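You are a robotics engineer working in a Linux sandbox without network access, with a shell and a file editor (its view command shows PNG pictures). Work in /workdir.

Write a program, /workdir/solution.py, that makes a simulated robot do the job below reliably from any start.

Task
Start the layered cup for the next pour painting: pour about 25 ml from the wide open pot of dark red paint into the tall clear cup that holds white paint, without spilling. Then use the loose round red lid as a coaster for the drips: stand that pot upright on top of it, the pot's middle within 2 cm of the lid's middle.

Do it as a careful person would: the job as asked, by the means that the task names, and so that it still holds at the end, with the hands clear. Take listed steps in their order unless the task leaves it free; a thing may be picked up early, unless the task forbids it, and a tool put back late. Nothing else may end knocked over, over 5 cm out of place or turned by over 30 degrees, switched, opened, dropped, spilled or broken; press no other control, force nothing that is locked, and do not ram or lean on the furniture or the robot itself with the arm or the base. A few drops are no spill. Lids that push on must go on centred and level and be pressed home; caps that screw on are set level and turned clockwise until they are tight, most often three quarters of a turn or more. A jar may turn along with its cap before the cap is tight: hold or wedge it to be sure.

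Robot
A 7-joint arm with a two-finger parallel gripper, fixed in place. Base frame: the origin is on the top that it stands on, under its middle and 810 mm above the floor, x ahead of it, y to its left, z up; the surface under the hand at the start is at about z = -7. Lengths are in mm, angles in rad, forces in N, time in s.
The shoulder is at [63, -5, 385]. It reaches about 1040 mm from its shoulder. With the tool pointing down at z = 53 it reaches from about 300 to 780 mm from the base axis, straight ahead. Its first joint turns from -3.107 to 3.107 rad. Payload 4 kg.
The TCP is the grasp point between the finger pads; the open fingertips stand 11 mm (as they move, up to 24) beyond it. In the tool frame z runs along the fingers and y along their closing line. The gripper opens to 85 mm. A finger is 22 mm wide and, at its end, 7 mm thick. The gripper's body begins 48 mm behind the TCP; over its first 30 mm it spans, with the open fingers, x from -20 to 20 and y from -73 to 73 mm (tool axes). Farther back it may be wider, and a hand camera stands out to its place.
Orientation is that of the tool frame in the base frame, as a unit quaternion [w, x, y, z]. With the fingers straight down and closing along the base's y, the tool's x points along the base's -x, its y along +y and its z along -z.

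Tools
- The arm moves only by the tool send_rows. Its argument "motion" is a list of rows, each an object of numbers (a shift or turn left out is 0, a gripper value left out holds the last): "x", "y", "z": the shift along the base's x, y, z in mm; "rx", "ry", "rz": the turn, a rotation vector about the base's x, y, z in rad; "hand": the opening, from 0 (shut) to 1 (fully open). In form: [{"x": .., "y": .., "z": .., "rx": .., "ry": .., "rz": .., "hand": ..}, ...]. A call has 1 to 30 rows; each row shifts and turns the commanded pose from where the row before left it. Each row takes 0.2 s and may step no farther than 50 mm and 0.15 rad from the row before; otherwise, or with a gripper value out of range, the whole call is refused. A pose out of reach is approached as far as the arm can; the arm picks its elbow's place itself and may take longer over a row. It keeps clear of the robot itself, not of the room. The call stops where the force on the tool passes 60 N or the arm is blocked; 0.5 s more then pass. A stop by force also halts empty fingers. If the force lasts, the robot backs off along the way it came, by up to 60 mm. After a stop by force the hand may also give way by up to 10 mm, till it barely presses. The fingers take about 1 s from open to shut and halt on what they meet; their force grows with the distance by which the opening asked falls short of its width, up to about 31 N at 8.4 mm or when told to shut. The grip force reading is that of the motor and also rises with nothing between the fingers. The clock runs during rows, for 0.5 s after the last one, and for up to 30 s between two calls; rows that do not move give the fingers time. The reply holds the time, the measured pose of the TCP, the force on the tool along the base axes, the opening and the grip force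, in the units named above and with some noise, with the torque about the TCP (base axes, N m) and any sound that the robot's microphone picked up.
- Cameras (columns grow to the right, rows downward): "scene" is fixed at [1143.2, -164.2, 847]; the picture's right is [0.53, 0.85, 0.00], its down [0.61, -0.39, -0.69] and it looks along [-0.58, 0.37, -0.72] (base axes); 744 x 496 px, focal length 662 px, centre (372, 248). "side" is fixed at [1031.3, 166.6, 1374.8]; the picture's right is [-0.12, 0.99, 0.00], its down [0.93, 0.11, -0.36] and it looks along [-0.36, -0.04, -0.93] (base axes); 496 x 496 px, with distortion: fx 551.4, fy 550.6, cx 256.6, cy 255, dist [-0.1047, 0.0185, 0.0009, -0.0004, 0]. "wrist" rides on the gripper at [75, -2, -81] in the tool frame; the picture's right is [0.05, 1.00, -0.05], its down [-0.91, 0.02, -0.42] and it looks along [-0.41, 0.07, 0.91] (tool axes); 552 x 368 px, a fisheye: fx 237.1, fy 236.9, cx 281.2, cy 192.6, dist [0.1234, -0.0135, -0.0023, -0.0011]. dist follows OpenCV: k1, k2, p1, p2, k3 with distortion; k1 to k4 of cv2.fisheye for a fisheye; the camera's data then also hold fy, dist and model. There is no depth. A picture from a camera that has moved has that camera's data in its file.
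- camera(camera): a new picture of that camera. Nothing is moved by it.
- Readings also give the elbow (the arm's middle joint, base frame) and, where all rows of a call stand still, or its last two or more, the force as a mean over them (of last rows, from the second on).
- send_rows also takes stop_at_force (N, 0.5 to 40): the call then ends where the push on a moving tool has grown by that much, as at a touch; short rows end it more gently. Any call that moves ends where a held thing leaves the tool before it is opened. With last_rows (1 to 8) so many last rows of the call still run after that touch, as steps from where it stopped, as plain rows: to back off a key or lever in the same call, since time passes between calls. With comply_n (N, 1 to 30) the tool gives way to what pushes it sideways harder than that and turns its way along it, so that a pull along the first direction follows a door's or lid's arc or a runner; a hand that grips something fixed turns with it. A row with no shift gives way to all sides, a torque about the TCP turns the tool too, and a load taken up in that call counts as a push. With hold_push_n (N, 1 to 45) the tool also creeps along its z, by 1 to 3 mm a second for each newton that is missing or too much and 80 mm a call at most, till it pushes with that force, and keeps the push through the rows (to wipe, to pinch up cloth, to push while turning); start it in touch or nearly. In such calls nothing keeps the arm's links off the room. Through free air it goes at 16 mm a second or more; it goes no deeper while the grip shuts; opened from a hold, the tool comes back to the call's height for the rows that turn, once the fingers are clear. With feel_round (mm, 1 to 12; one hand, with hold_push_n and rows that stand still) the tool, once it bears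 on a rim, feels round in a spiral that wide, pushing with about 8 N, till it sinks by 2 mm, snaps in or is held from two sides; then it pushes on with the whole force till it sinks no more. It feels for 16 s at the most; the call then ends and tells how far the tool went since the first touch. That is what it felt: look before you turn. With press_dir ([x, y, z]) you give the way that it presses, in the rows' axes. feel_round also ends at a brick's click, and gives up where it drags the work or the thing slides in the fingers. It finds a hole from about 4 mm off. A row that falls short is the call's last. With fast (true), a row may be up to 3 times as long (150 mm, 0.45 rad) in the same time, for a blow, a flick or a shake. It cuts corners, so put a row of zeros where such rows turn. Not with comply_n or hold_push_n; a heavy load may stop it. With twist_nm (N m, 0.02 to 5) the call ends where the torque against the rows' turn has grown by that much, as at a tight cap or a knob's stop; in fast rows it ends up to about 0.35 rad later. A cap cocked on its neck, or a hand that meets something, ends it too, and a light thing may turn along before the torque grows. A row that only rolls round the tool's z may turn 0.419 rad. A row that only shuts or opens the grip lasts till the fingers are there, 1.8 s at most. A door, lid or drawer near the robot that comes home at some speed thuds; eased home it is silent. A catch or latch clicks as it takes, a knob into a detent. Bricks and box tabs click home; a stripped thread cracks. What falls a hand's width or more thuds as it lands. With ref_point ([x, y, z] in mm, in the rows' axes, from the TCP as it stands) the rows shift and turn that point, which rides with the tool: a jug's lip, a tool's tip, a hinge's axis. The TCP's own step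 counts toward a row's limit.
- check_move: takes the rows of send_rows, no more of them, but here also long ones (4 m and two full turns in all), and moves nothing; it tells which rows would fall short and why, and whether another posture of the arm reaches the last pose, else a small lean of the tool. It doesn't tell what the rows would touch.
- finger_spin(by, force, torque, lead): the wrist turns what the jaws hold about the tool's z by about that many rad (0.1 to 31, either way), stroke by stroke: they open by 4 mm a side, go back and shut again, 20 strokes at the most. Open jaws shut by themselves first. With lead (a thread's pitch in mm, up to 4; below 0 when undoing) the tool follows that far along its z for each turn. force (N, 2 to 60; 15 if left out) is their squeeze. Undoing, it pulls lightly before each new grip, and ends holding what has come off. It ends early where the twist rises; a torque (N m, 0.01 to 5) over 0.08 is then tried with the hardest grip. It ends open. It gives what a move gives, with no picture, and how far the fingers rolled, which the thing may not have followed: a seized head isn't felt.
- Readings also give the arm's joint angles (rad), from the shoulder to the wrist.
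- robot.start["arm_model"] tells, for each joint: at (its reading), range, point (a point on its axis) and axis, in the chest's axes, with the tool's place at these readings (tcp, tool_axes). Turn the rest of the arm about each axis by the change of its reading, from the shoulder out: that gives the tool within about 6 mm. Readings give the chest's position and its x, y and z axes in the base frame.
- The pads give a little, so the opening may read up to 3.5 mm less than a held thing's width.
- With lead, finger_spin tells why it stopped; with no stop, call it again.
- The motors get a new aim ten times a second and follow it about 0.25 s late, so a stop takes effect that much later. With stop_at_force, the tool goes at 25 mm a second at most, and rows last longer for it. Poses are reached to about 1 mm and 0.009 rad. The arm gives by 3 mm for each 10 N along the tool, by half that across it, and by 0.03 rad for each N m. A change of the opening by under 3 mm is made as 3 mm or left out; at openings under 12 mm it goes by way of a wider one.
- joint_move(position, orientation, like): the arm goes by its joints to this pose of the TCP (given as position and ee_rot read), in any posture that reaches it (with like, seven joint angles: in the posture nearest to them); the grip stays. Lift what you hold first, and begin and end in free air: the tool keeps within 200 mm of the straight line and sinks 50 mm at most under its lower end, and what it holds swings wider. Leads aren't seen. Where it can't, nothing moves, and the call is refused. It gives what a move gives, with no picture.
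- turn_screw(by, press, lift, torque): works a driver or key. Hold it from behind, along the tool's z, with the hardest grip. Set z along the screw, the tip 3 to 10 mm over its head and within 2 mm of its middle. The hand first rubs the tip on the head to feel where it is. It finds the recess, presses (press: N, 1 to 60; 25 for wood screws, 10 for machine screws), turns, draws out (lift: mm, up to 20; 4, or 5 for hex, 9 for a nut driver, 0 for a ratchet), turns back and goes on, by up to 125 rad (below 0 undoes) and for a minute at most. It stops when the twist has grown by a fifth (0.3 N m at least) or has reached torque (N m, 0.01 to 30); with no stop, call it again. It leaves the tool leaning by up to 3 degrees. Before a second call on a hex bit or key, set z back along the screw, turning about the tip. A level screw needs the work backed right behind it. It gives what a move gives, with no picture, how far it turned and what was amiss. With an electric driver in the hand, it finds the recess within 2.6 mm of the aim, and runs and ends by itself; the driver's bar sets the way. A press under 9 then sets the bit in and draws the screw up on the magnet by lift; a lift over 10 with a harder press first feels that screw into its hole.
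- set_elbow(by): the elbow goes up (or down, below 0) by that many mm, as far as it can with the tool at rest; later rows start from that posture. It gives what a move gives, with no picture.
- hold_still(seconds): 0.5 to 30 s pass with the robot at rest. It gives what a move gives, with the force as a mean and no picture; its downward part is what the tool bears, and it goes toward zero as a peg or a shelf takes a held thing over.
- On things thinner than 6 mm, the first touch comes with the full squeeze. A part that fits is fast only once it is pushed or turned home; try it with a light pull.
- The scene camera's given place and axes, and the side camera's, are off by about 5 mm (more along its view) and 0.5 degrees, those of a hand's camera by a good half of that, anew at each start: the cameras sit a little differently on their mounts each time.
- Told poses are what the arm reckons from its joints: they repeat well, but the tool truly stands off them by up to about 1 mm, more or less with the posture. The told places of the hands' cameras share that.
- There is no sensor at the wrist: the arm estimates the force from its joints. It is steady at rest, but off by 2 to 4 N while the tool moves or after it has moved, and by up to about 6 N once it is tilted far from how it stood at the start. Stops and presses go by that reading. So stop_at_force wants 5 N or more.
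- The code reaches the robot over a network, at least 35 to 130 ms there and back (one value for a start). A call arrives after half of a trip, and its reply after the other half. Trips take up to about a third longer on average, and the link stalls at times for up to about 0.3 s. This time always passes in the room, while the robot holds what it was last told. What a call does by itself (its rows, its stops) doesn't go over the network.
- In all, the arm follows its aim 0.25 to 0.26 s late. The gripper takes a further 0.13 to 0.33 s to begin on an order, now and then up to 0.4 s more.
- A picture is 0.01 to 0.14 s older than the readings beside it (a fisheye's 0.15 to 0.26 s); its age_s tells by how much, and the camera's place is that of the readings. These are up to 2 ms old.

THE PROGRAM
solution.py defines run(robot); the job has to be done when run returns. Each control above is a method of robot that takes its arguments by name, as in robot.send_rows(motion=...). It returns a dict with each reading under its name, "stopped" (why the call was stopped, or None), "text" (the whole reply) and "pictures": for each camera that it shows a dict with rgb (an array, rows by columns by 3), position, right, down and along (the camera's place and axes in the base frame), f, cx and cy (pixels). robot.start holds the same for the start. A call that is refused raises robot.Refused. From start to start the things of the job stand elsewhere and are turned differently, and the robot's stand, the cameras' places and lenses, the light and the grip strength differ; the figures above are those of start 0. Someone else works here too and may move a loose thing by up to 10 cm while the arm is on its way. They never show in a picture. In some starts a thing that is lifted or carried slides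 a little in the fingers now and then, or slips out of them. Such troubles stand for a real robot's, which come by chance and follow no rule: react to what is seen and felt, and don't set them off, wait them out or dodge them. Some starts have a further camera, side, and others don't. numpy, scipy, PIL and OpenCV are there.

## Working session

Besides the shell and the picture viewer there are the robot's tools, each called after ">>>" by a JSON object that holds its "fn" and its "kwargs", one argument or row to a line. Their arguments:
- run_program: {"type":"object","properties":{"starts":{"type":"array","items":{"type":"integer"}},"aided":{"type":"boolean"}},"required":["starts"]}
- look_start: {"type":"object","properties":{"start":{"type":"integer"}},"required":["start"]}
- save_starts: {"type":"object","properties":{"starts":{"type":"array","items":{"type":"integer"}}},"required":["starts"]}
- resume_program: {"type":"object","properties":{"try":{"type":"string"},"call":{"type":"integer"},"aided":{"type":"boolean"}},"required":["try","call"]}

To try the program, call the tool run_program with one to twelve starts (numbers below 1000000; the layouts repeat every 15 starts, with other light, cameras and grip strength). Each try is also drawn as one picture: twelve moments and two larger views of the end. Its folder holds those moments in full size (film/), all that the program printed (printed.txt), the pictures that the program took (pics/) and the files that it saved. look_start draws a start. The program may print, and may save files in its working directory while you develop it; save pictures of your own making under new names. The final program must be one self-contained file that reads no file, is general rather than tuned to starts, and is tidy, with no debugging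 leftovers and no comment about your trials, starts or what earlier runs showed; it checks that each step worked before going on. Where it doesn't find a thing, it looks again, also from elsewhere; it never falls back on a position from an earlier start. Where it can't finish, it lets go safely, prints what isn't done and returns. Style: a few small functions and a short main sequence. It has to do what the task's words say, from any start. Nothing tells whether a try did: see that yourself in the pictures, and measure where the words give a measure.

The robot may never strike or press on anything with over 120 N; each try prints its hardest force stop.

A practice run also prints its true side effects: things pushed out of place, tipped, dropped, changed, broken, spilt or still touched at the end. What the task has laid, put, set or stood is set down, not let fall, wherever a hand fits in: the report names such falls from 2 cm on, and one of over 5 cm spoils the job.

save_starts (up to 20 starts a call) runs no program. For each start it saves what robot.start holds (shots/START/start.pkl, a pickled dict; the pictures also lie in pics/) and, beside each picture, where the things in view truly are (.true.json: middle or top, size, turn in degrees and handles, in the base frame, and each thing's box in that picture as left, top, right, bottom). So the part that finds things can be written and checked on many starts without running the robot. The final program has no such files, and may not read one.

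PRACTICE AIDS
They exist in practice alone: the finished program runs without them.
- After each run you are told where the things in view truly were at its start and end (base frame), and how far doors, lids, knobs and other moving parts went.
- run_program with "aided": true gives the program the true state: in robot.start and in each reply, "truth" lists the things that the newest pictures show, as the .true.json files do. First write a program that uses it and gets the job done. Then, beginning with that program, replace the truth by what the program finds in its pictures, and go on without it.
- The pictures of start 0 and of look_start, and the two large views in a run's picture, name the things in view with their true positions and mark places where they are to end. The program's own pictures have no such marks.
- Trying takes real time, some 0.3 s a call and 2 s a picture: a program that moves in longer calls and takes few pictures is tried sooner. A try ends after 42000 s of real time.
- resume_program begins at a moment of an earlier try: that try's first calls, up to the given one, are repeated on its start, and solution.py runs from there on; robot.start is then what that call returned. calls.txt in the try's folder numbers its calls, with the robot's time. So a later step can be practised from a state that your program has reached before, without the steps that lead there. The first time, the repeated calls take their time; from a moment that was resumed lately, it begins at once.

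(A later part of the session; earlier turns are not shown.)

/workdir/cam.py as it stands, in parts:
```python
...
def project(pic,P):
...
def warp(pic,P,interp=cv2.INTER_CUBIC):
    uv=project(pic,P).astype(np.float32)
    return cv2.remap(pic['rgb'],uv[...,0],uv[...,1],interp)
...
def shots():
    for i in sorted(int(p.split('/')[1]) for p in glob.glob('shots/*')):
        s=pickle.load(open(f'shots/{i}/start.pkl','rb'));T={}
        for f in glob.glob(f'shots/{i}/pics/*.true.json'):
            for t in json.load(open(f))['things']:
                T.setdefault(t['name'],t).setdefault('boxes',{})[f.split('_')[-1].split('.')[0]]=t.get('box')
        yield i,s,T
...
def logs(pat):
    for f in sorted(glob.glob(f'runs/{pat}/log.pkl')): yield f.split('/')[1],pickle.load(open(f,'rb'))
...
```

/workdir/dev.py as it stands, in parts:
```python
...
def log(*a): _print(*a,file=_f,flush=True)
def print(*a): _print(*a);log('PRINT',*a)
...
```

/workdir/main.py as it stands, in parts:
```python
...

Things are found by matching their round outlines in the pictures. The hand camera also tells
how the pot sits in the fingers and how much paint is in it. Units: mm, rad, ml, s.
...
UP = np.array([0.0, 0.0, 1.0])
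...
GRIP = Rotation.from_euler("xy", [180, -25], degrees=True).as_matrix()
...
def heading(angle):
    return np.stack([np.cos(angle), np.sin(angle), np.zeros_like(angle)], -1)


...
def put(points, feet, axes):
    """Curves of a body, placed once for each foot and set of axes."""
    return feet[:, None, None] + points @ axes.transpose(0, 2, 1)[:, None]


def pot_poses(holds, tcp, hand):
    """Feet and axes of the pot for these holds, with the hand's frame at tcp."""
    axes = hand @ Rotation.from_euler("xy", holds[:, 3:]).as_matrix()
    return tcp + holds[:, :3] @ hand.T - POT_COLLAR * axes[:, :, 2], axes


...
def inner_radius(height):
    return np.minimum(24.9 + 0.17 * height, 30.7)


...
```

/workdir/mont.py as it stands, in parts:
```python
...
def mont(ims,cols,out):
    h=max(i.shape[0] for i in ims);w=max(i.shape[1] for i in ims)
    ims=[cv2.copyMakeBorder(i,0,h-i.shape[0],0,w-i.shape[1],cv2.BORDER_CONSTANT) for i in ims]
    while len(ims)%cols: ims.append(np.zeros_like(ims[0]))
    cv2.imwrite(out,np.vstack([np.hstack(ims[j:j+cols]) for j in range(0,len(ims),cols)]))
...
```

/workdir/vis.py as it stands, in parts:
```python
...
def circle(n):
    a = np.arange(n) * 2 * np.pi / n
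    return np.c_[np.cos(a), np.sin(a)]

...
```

View /workdir/runs/013_start19/film.png

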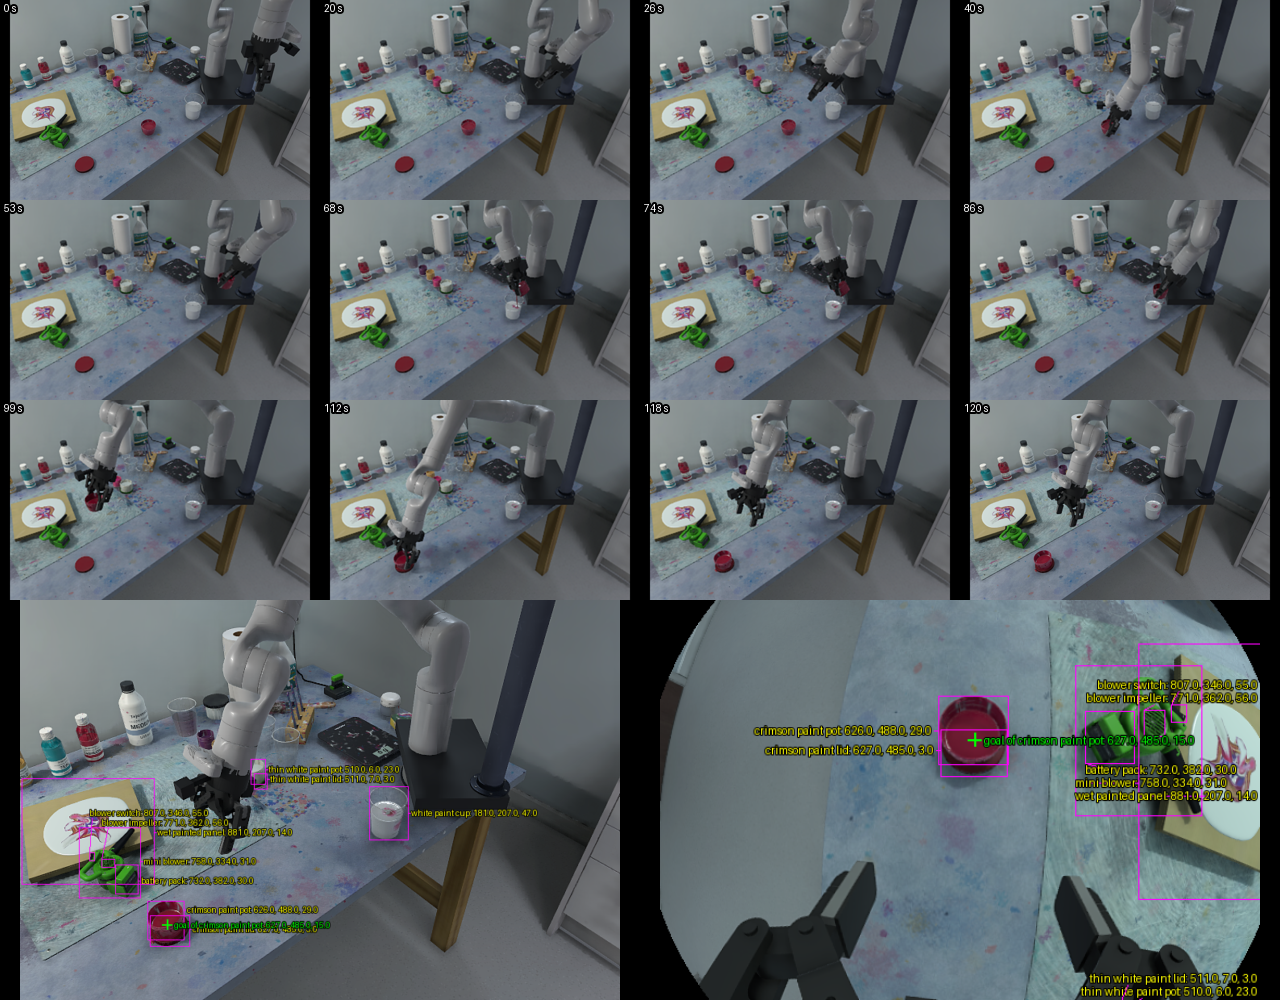

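```bash
cd /workdir && python - <<'E'
from cam import *;from mont import mont
ims=[]
for i,s,T in shots():
    if i>=15: break
    pic=s['pictures']['scene'];im=pic['rgb'][...,::-1].copy()
    im=(255*(im/255)**.7).astype('uint8')
    for x in range(-200,201,100):
        for y in range(-300,301,100):
            u,v=project(pic,[x,y,0]).astype(int);cv2.circle(im,(u,v),2,(0,0,255) if x==0 else (0,255,0) if y==0 else (0,255,255),-1)
    u,v=project(pic,[0,300,0]).astype(int);cv2.putText(im,'+y',(u,v),0,.5,(0,0,255))
    u,v=project(pic,[0,0,0]).astype(int);im=cv2.copyMakeBorder(im,400,400,400,400,0)[v+400-150:v+400+120,u+400-190:u+400+190]
    cv2.putText(im,str(i),(3,14),0,.5,(0,255,255));ims.append(im)
mont(ims,5,'v/a.png')
E
```

```text
(no output)
```

View /workdir/v/a.png

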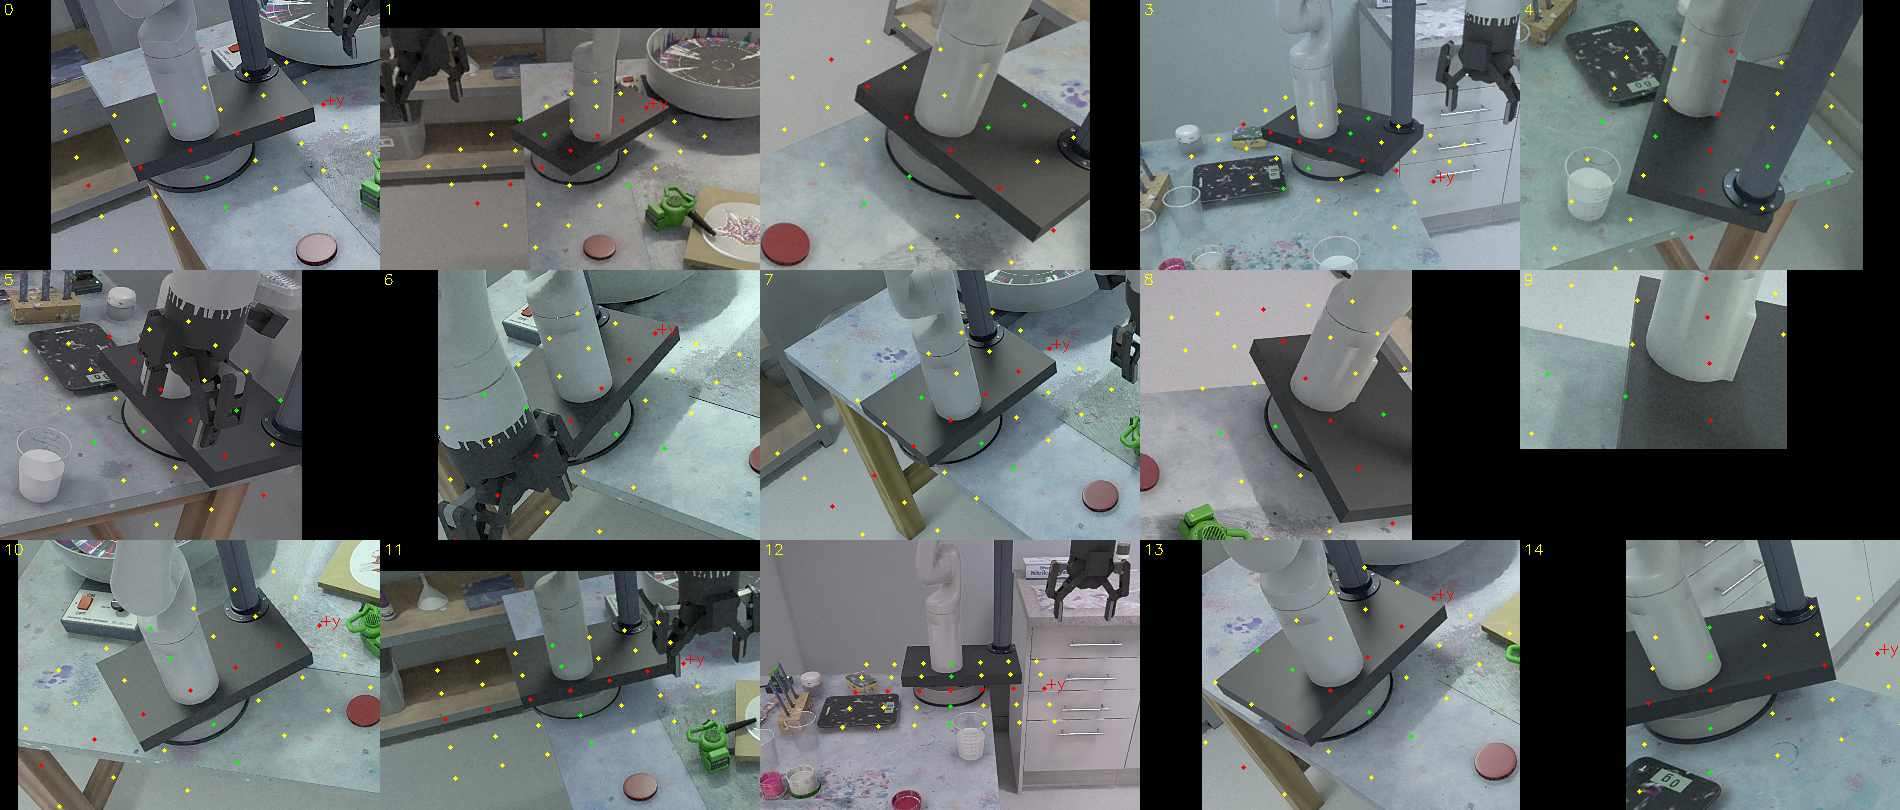

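```bash
cd /workdir && cat > fk.py <<'E'
from cam import *
M=pickle.load(open('shots/4/start.pkl','rb'));AM=M['arm_model'];CH=np.array(M['chest position'])
E
python - <<'E'
from fk import *;from scipy.optimize import least_squares
obs={0:(257,68),4:(235,190),12:(242,110),7:(225,65),10:(246,70),14:(272,70)};O=[]
for i,s,T in shots():
    if i>=15: break
    if i in obs:
        pic=s['pictures']['scene'];O.append((pic,project(pic,[0,0,0]).astype(int)-[190,150]+obs[i]))
r=least_squares(lambda p:np.concatenate([project(c,p)-u for c,u in O]),[-90,170,80]);print(r.x,r.fun)
print(AM,CH)
E
sed -n 1,200p runs/013_start19/calls.txt | sed -n 38,46p
```

```text
[-55.55 168.64 100.85] [-8.    1.57 -7.09  4.31 -0.25 -1.03 -1.45 -6.42  0.92  2.26 -0.23 -2.25]
{'at': [0.94161, 0.29601, -0.06126, 1.42803, 0.01815, 1.41825, 2.13855], 'range': [[-3.05433, 3.05433], [-2.19911, 2.19911], [-3.05433, 3.05433], [0.03491, 2.53073], [-3.05433, 3.05433], [-2.04204, 2.04204], [-3.05433, 3.05433]], 'point': [[60.0, 0.0, -128.3], [64.3, -3.2, 0.0], [105.6, 42.7, 201.3], [136.4, 95.8, 402.6], [241.8, 272.9, 371.0], [297.9, 361.3, 354.9], [297.8, 361.3, 187.5]], 'axis': [[0.0, 0.0, 1.0], [-0.8085, 0.5885, 0.0], [-0.1717, -0.2359, -0.9565], [-0.8415, 0.54, 0.0179], [-0.5315, -0.8333, 0.1521], [-0.8431, 0.5378, 0.0], [0.0, 0.0001, 1.0]], 'slides': [False, False, False, False, False, False, False], 'tcp': [297.8, 361.3, 45.4], 'tool_axes': [[-1.0, 0.0, 0.0], [0.0, 1.0, -0.0001], [0.0, -0.0001, -1.0]]} [ -0.    0.2 384.9]
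38 49.5 s check_move
39 53.3 s send_rows
40 54.4 s hold_still
41 54.4 s camera
42 56.2 s send_rows
43 57.3 s hold_still
44 57.4 s camera
45 57.6 s check_move
46 59.6 s send_rows
```

```bash
cd /workdir && cat >> fk.py <<'E'
import re
def fk(q):
    P=np.array(AM['point']+[AM['tcp']],float);A=np.array(AM['axis'],float)
    for j in range(7):
        R=Rot.from_rotvec(A[j]*(q[j]-AM['at'][j]));P[j+1:]=P[j]+R.apply(P[j+1:]-P[j])
        if j<6: A[j+1:]=R.apply(A[j+1:])
    return P+CH
def post(q):
    P=fk(q)[[1,3,4,5,7]];S=np.concatenate([np.linspace(a,b,20) for a,b in zip(P,P[1:])]);d=np.hypot(S[:,0]+56,S[:,1]-169)
    return d.min(),S[d.argmin()]
if __name__=='__main__':
    import sys
    for f in sorted(glob.glob(f'runs/{sys.argv[1]}/log.txt')):
        Q=[eval(m) for m in re.findall(r'\] (\[[-0-9., ]+,[-0-9., ]+\])',open(f).read())]
        D=[post(q) for q in Q];print(f[5:-8],[int(d) for d,_ in D if d<175],min(D,key=lambda x:x[0])[1].round(),'J4max',max(q[3] for q in Q),'J7',max(abs(q[6]) for q in Q),'J6min',min(abs(q[5]) for q in Q))
E
python fk.py '01*'; grep "^plan\|TIP\|SLID" runs/013_start18/log.txt runs/013_start24/log.txt | cut -c10-150
```

```text
010_start0 [] [ 60.  -5. 385.] J4max 2.114 J7 0.415 J6min 0.056
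010_start12 [] [ 56.  -3. 385.] J4max 2.321 J7 1.92 J6min 0.072
010_start14 [150, 172, 172, 149, 143, 138] [ 82. 163. 497.] J4max 2.084 J7 2.065 J6min 0.293
010_start16 [] [ 63.   5. 385.] J4max 2.215 J7 3.061 J6min 0.461
010_start3 [119, 126, 131, 123] [ 64. 175. 481.] J4max 1.728 J7 0.744 J6min 0.466
010_start4 [130, 174, 94, 148, 133] [ 38. 180. 689.] J4max 2.508 J7 2.22 J6min 0.042
011_start0 [136, 160, 160, 148] [ 80. 162. 455.] J4max 2.117 J7 1.372 J6min 0.056
011_start10 [171, 122, 140, 152, 129, 121, 122, 142, 154, 121, 50, 88, 87, 66] [ -8. 183. 566.] J4max 2.154 J7 1.972 J6min 0.005
011_start11 [] [ 55.  -3. 385.] J4max 2.121 J7 1.417 J6min 0.017
011_start13 [167, 172] [104. 119. 425.] J4max 2.192 J7 1.466 J6min 0.082
011_start16 [] [ 56.  -3. 385.] J4max 2.199 J7 1.703 J6min 0.106
011_start2 [] [ 97.  34. 429.] J4max 2.171 J7 2.087 J6min 0.033
011_start3 [120, 127, 132, 119] [ 63. 175. 481.] J4max 2.192 J7 0.89 J6min 0.246
011_start5 [] [109.  77. 510.] J4max 2.375 J7 2.421 J6min 0.133
011_start6 [] [ 57.  -5. 385.] J4max 2.077 J7 2.693 J6min 0.042
012_start19 [91] [ 35. 180. 715.] J4max 2.489 J7 2.155 J6min 0.028
012_start9 [] [ 56.  -3. 385.] J4max 2.117 J7 1.389 J6min 0.009
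013_start15 [] [107.  73. 565.] J4max 2.136 J7 2.655 J6min 0.079
013_start18 [107, 114, 119, 115, 102, 45, 81, 60, 122, 121, 122, 122, 107] [-13. 184. 594.] J4max 2.089 J7 2.227 J6min 0.243
013_start19 [116, 140, 173, 118, 142, 84, 104, 105, 105, 105, 122, 128, 128] [ 26. 192. 654.] J4max 2.468 J7 2.965 J6min 0.251
013_start24 [61, 107, 129, 160, 163, 138, 121] [  2. 188. 529.] J4max 2.149 J7 2.065 J6min 0.009
start18/log.txt:plan [572. 520.  -6.] 0
start18/log.txt:plan [404. 276.  -6.] 75
start18/log.txt:plan [444. 412.  -6.] 45
start18/log.txt:plan [443.08 419.46  -9.35] -60
start18/log.txt:plan [400.69 279.61  -7.81] -75
start18/log.txt:plan [402.34 280.28  -7.84] -60
start18/log.txt:TIP 48.1 goal 17.5 [28.5 27.9 27.9 28.8 28.1]
start18/log.txt:TIPPED True [18.  17.9 17.9] missing 0.9
start18/log.txt:plan [568.92 529.58  -8.8 ] 0
start18/log.txt:plan [569.05 529.41  -9.21] 0
start24/log.txt:plan [364.  92.  -6.] 90
start24/log.txt:plan [692.  32.  -6.] 0
start24/log.txt:plan [492.   4.  -6.] 75
start24/log.txt:plan [484.1   -0.1   -4.88] 60
start24/log.txt:plan [684.61  27.84  -5.55] 0
start24/log.txt:plan [684.82  27.79  -5.71] 0
start24/log.txt:TIP 46.9 goal 18.2 [28.8 27.8 28.3 28.7 28.8]
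start24/log.txt:TIPPED True [17.7 17.7 17.6] missing -1.3
start24/log.txt:plan [355.9   84.59  -6.28] -90
start24/log.txt:plan [359.82  85.08  -5.02] -105
```

```bash
cd /workdir && head -8 runs/013_start24/log.txt | cut -c1-170; grep move runs/013_start18/log.txt | cut -c1-150 | head -20
```

```text
plan [364.  92.  -6.] 90
  move [439.22  -1.21 226.     1.86   0.  ] err [ 0.5  0.3 -0.2] [-0.787, 0.709, -0.754, 1.822, 0.075, 0.951, 1.937] 85.2 5.0  
  move [353.08 -27.28 226.     1.86   0.  ] err [-0.2  0.6 -0.5] [-1.007, 0.606, -0.805, 2.059, 0.063, 0.874, 2.065] 85.2 8.2  
  identify [355.9   84.59  -6.28   0.99] 0.86
found lid [355.9   84.59  -6.28]
plan [692.  32.  -6.] 0
  move [583.42 -18.56 226.     0.05   0.  ] err [-0.9  0.1 -0.2] [-0.017, 0.496, 0.073, 1.988, -0.394, 0.244, 0.487] 85.2 14.3  
  move [578.87  71.33 226.     0.05   0.  ] err [-0.7  0.9 -0.3] [0.351, 0.501, 0.26, 1.993, -0.372, 0.241, 0.244] 85.2 17.5  
  move [526.19 409.33 226.     0.79   0.  ] err [ 0.4 -1.   0.2] [0.944, 0.677, 0.393, 1.66, -0.658, 0.485, 0.642] 85.2 6.6  
  move [462.06 472.48 226.     0.79   0.  ] err [ 0.4 -0.3  0.5] [1.192, 0.693, 0.496, 1.663, -0.637, 0.476, 0.447] 85.2 9.5  
  move [489.88 192.51 226.     1.99   0.  ] err [ 0.4 -1.3  0.5] [0.075, 0.66, -0.106, 1.656, -0.436, 0.988, 2.094] 85.2 14.2  
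  move [407.5  156.28 226.     1.99   0.  ] err [ 0.3 -0.2  0.7] [0.0, 0.513, -0.115, 1.957, -0.482, 0.869, 2.227] 85.2 17.2  
  move [492.87 302.65 226.     1.61   0.  ] err [ 0.8 -0.2  0.1] [0.346, 0.628, -0.038, 1.714, -0.592, 0.744, 1.663] 85.2 21.2  
  move [402.93 299.49 226.     1.61   0.  ] err [ 0.9 -0.6  0. ] [0.353, 0.492, -0.129, 2.002, -0.66, 0.565, 1.696] 85.2 24.1  
  move [442.11 419.67 147.65  -0.22   0.  ] err [ 1.2 -0.3  0.9] [1.662, 1.138, 1.161, 1.63, -0.874, 0.787, -0.576] 85.2 29.9  
  move [443.07 419.25  65.49  -0.22   0.  ] err [ 1.  -0.4  0.5] [1.621, 1.267, 1.052, 1.632, -1.005, 0.663, -0.539] 85.2 32.9  
  move [442.86 418.79  16.01  -0.22   0.  ] err [ 1.2 -0.5  1.2] [1.59, 1.339, 0.977, 1.609, -1.058, 0.586, -0.538] 85.2 37.0  
  move [444.   418.57  52.4   -0.22   0.  ] err [ 0.5 -0.3  1.2] [1.613, 1.285, 1.033, 1.63, -1.023, 0.642, -0.532] 63.5 41.0  
  move [444.   418.57 222.4   -0.22   0.  ] err [ 1.1 -0.2  2. ] [1.691, 1.044, 1.276, 1.587, -0.785, 0.929, -0.585] 63.5 45.5  
  move [285.93 306.9  225.61  -0.62   0.  ] err [-0.  -0.3  1.5] [1.99, 0.745, 1.112, 1.983, -0.293, 0.819, -1.415] 63.5 50.6  
  move [338.35 380.06 225.61  -0.62   0.  ] err [0.2 0.2 1.2] [1.803, 0.855, 1.028, 1.684, -0.328, 0.958, -1.398] 63.5 53.6  
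  move [278.8  327.3  145.4   -0.36   0.  ] err [ 0.2 -0.4  2.4] [1.909, 0.831, 0.88, 2.089, -0.367, 0.476, -1.255] 63.5 56.9  
  move [380.78 288.81 145.4   -0.36   0.  ] err [0.5 0.2 2.3] [1.574, 0.799, 0.796, 2.073, -0.325, 0.353, -1.047] 63.5 60.6  
  move [380.71 288.84 158.42  -0.36   0.84] err [0.8 0.4 2.4] [0.702, 0.789, 0.302, 1.663, -0.572, 1.087, -0.447] 63.5 65.0  
  move [378.28 289.75 153.05  -0.36   0.3 ] err [ 0.6 -0.1  2.8] [1.201, 0.667, 0.543, 1.969, -0.393, 0.553, -0.798] 63.5 73.1  
  move [380.78 288.81 145.4   -0.36   0.  ] err [0.4 0.3 2.8] [1.576, 0.799, 0.796, 2.072, -0.318, 0.358, -1.056] 63.5 79.4  
  move [380.78 288.81 145.4   -0.36   0.  ] err [0.5 0.2 2.8] [1.574, 0.798, 0.794, 2.07, -0.318, 0.358, -1.054] 63.5 82.1  
  move [380.78 288.81 145.4   -0.36   0.  ] err [0.5 0.2 2.8] [1.574, 0.798, 0.796, 2.07, -0.318, 0.358, -1.054] 63.5 84.5  
```

View /workdir/runs/013_start18/film.png

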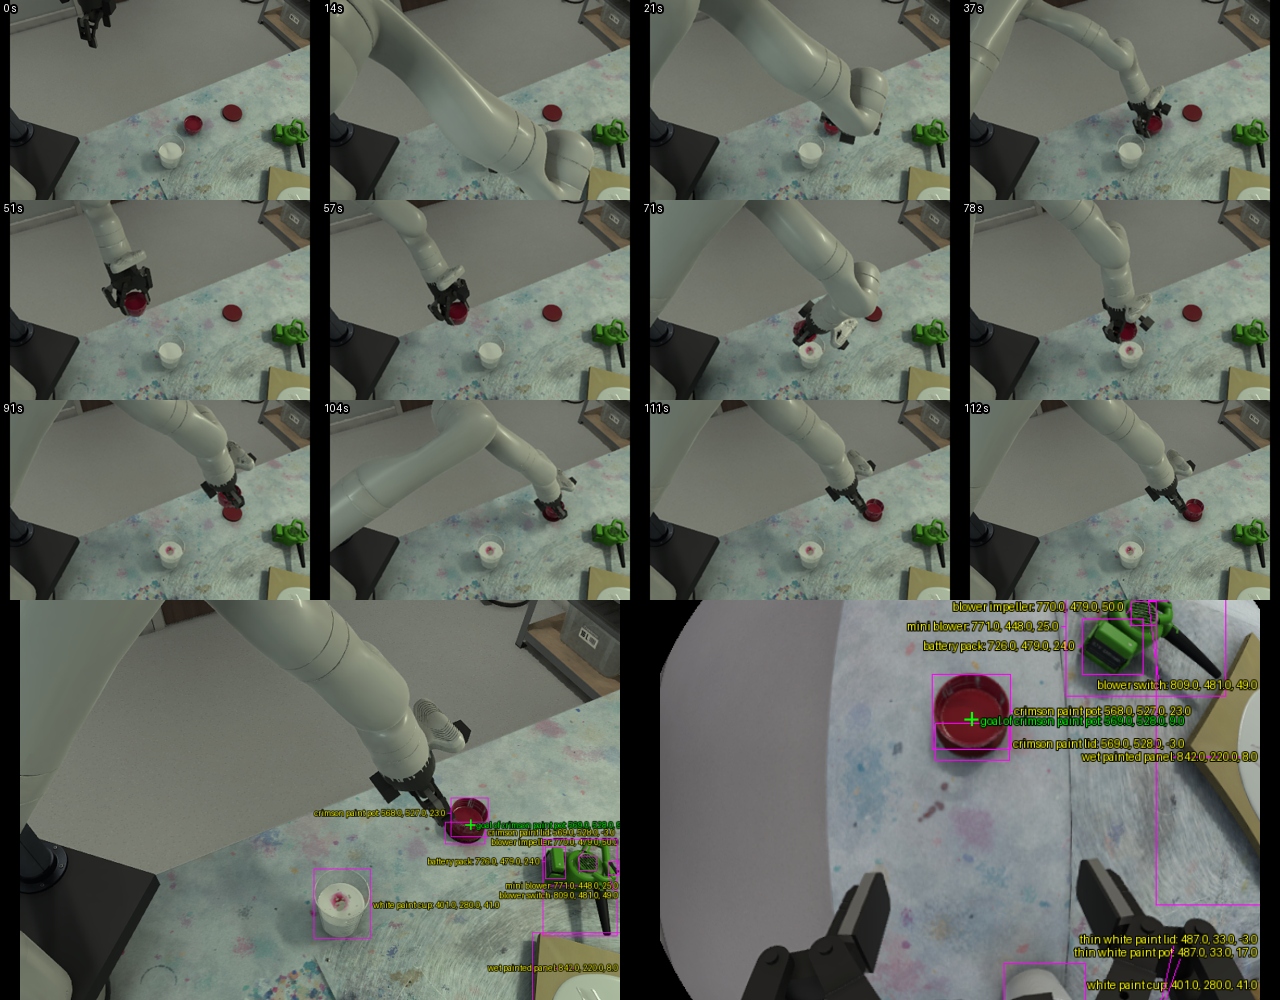

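```bash
cd /workdir && cat > strip.py <<'E'
from cam import logs,warp;from main import *;import sys;from mont import mont
ims=[]
for r,L in logs(sys.argv[1]):
    for j,e in enumerate(L):
        if 'hold' not in e or (len(sys.argv)>2 and j not in eval(sys.argv[2])): continue
        f,ax=pot_poses(e['hold'][None],e['pose'][0],e['pose'][1]@GRIP.T)
        if ax[0,2,2]<.85 or e['depth'] is None: continue
        W=heading(np.radians(np.arange(40,320,.75)));z=np.arange(42,4,-.3)[:,None]+0*W[:,0]
        im=warp(e['pic'],put((inner_radius(z)[...,None]*W+z[...,None]*UP),f,ax)[0]).astype(float)
        im=(255*(im/np.median(im[...,0])/1.7).clip(0,1)**.8).astype('uint8')[...,::-1].copy()
        l=e['depth'];rise=W@ax[0,2]/ax[0,2,2]
        for _ in range(3): l=e['depth']-inner_radius(l)*rise
        for k in range(0,len(W),12): im[int(np.clip(round((42-l[k])/.3),0,len(z)-1)),k]=(0,255,0)
        cv2.putText(im,f"{r[1:3]}{r[9:]} {j} {e['tag']} {e['t']:.0f}s {e['depth']:.1f}",(3,122),0,.4,(0,255,255));ims.append(im)
mont(ims,5,'v/a.png')
E
python strip.py '013_start[12][54]' 'range(12,50)'
```

```text
(no output)
```

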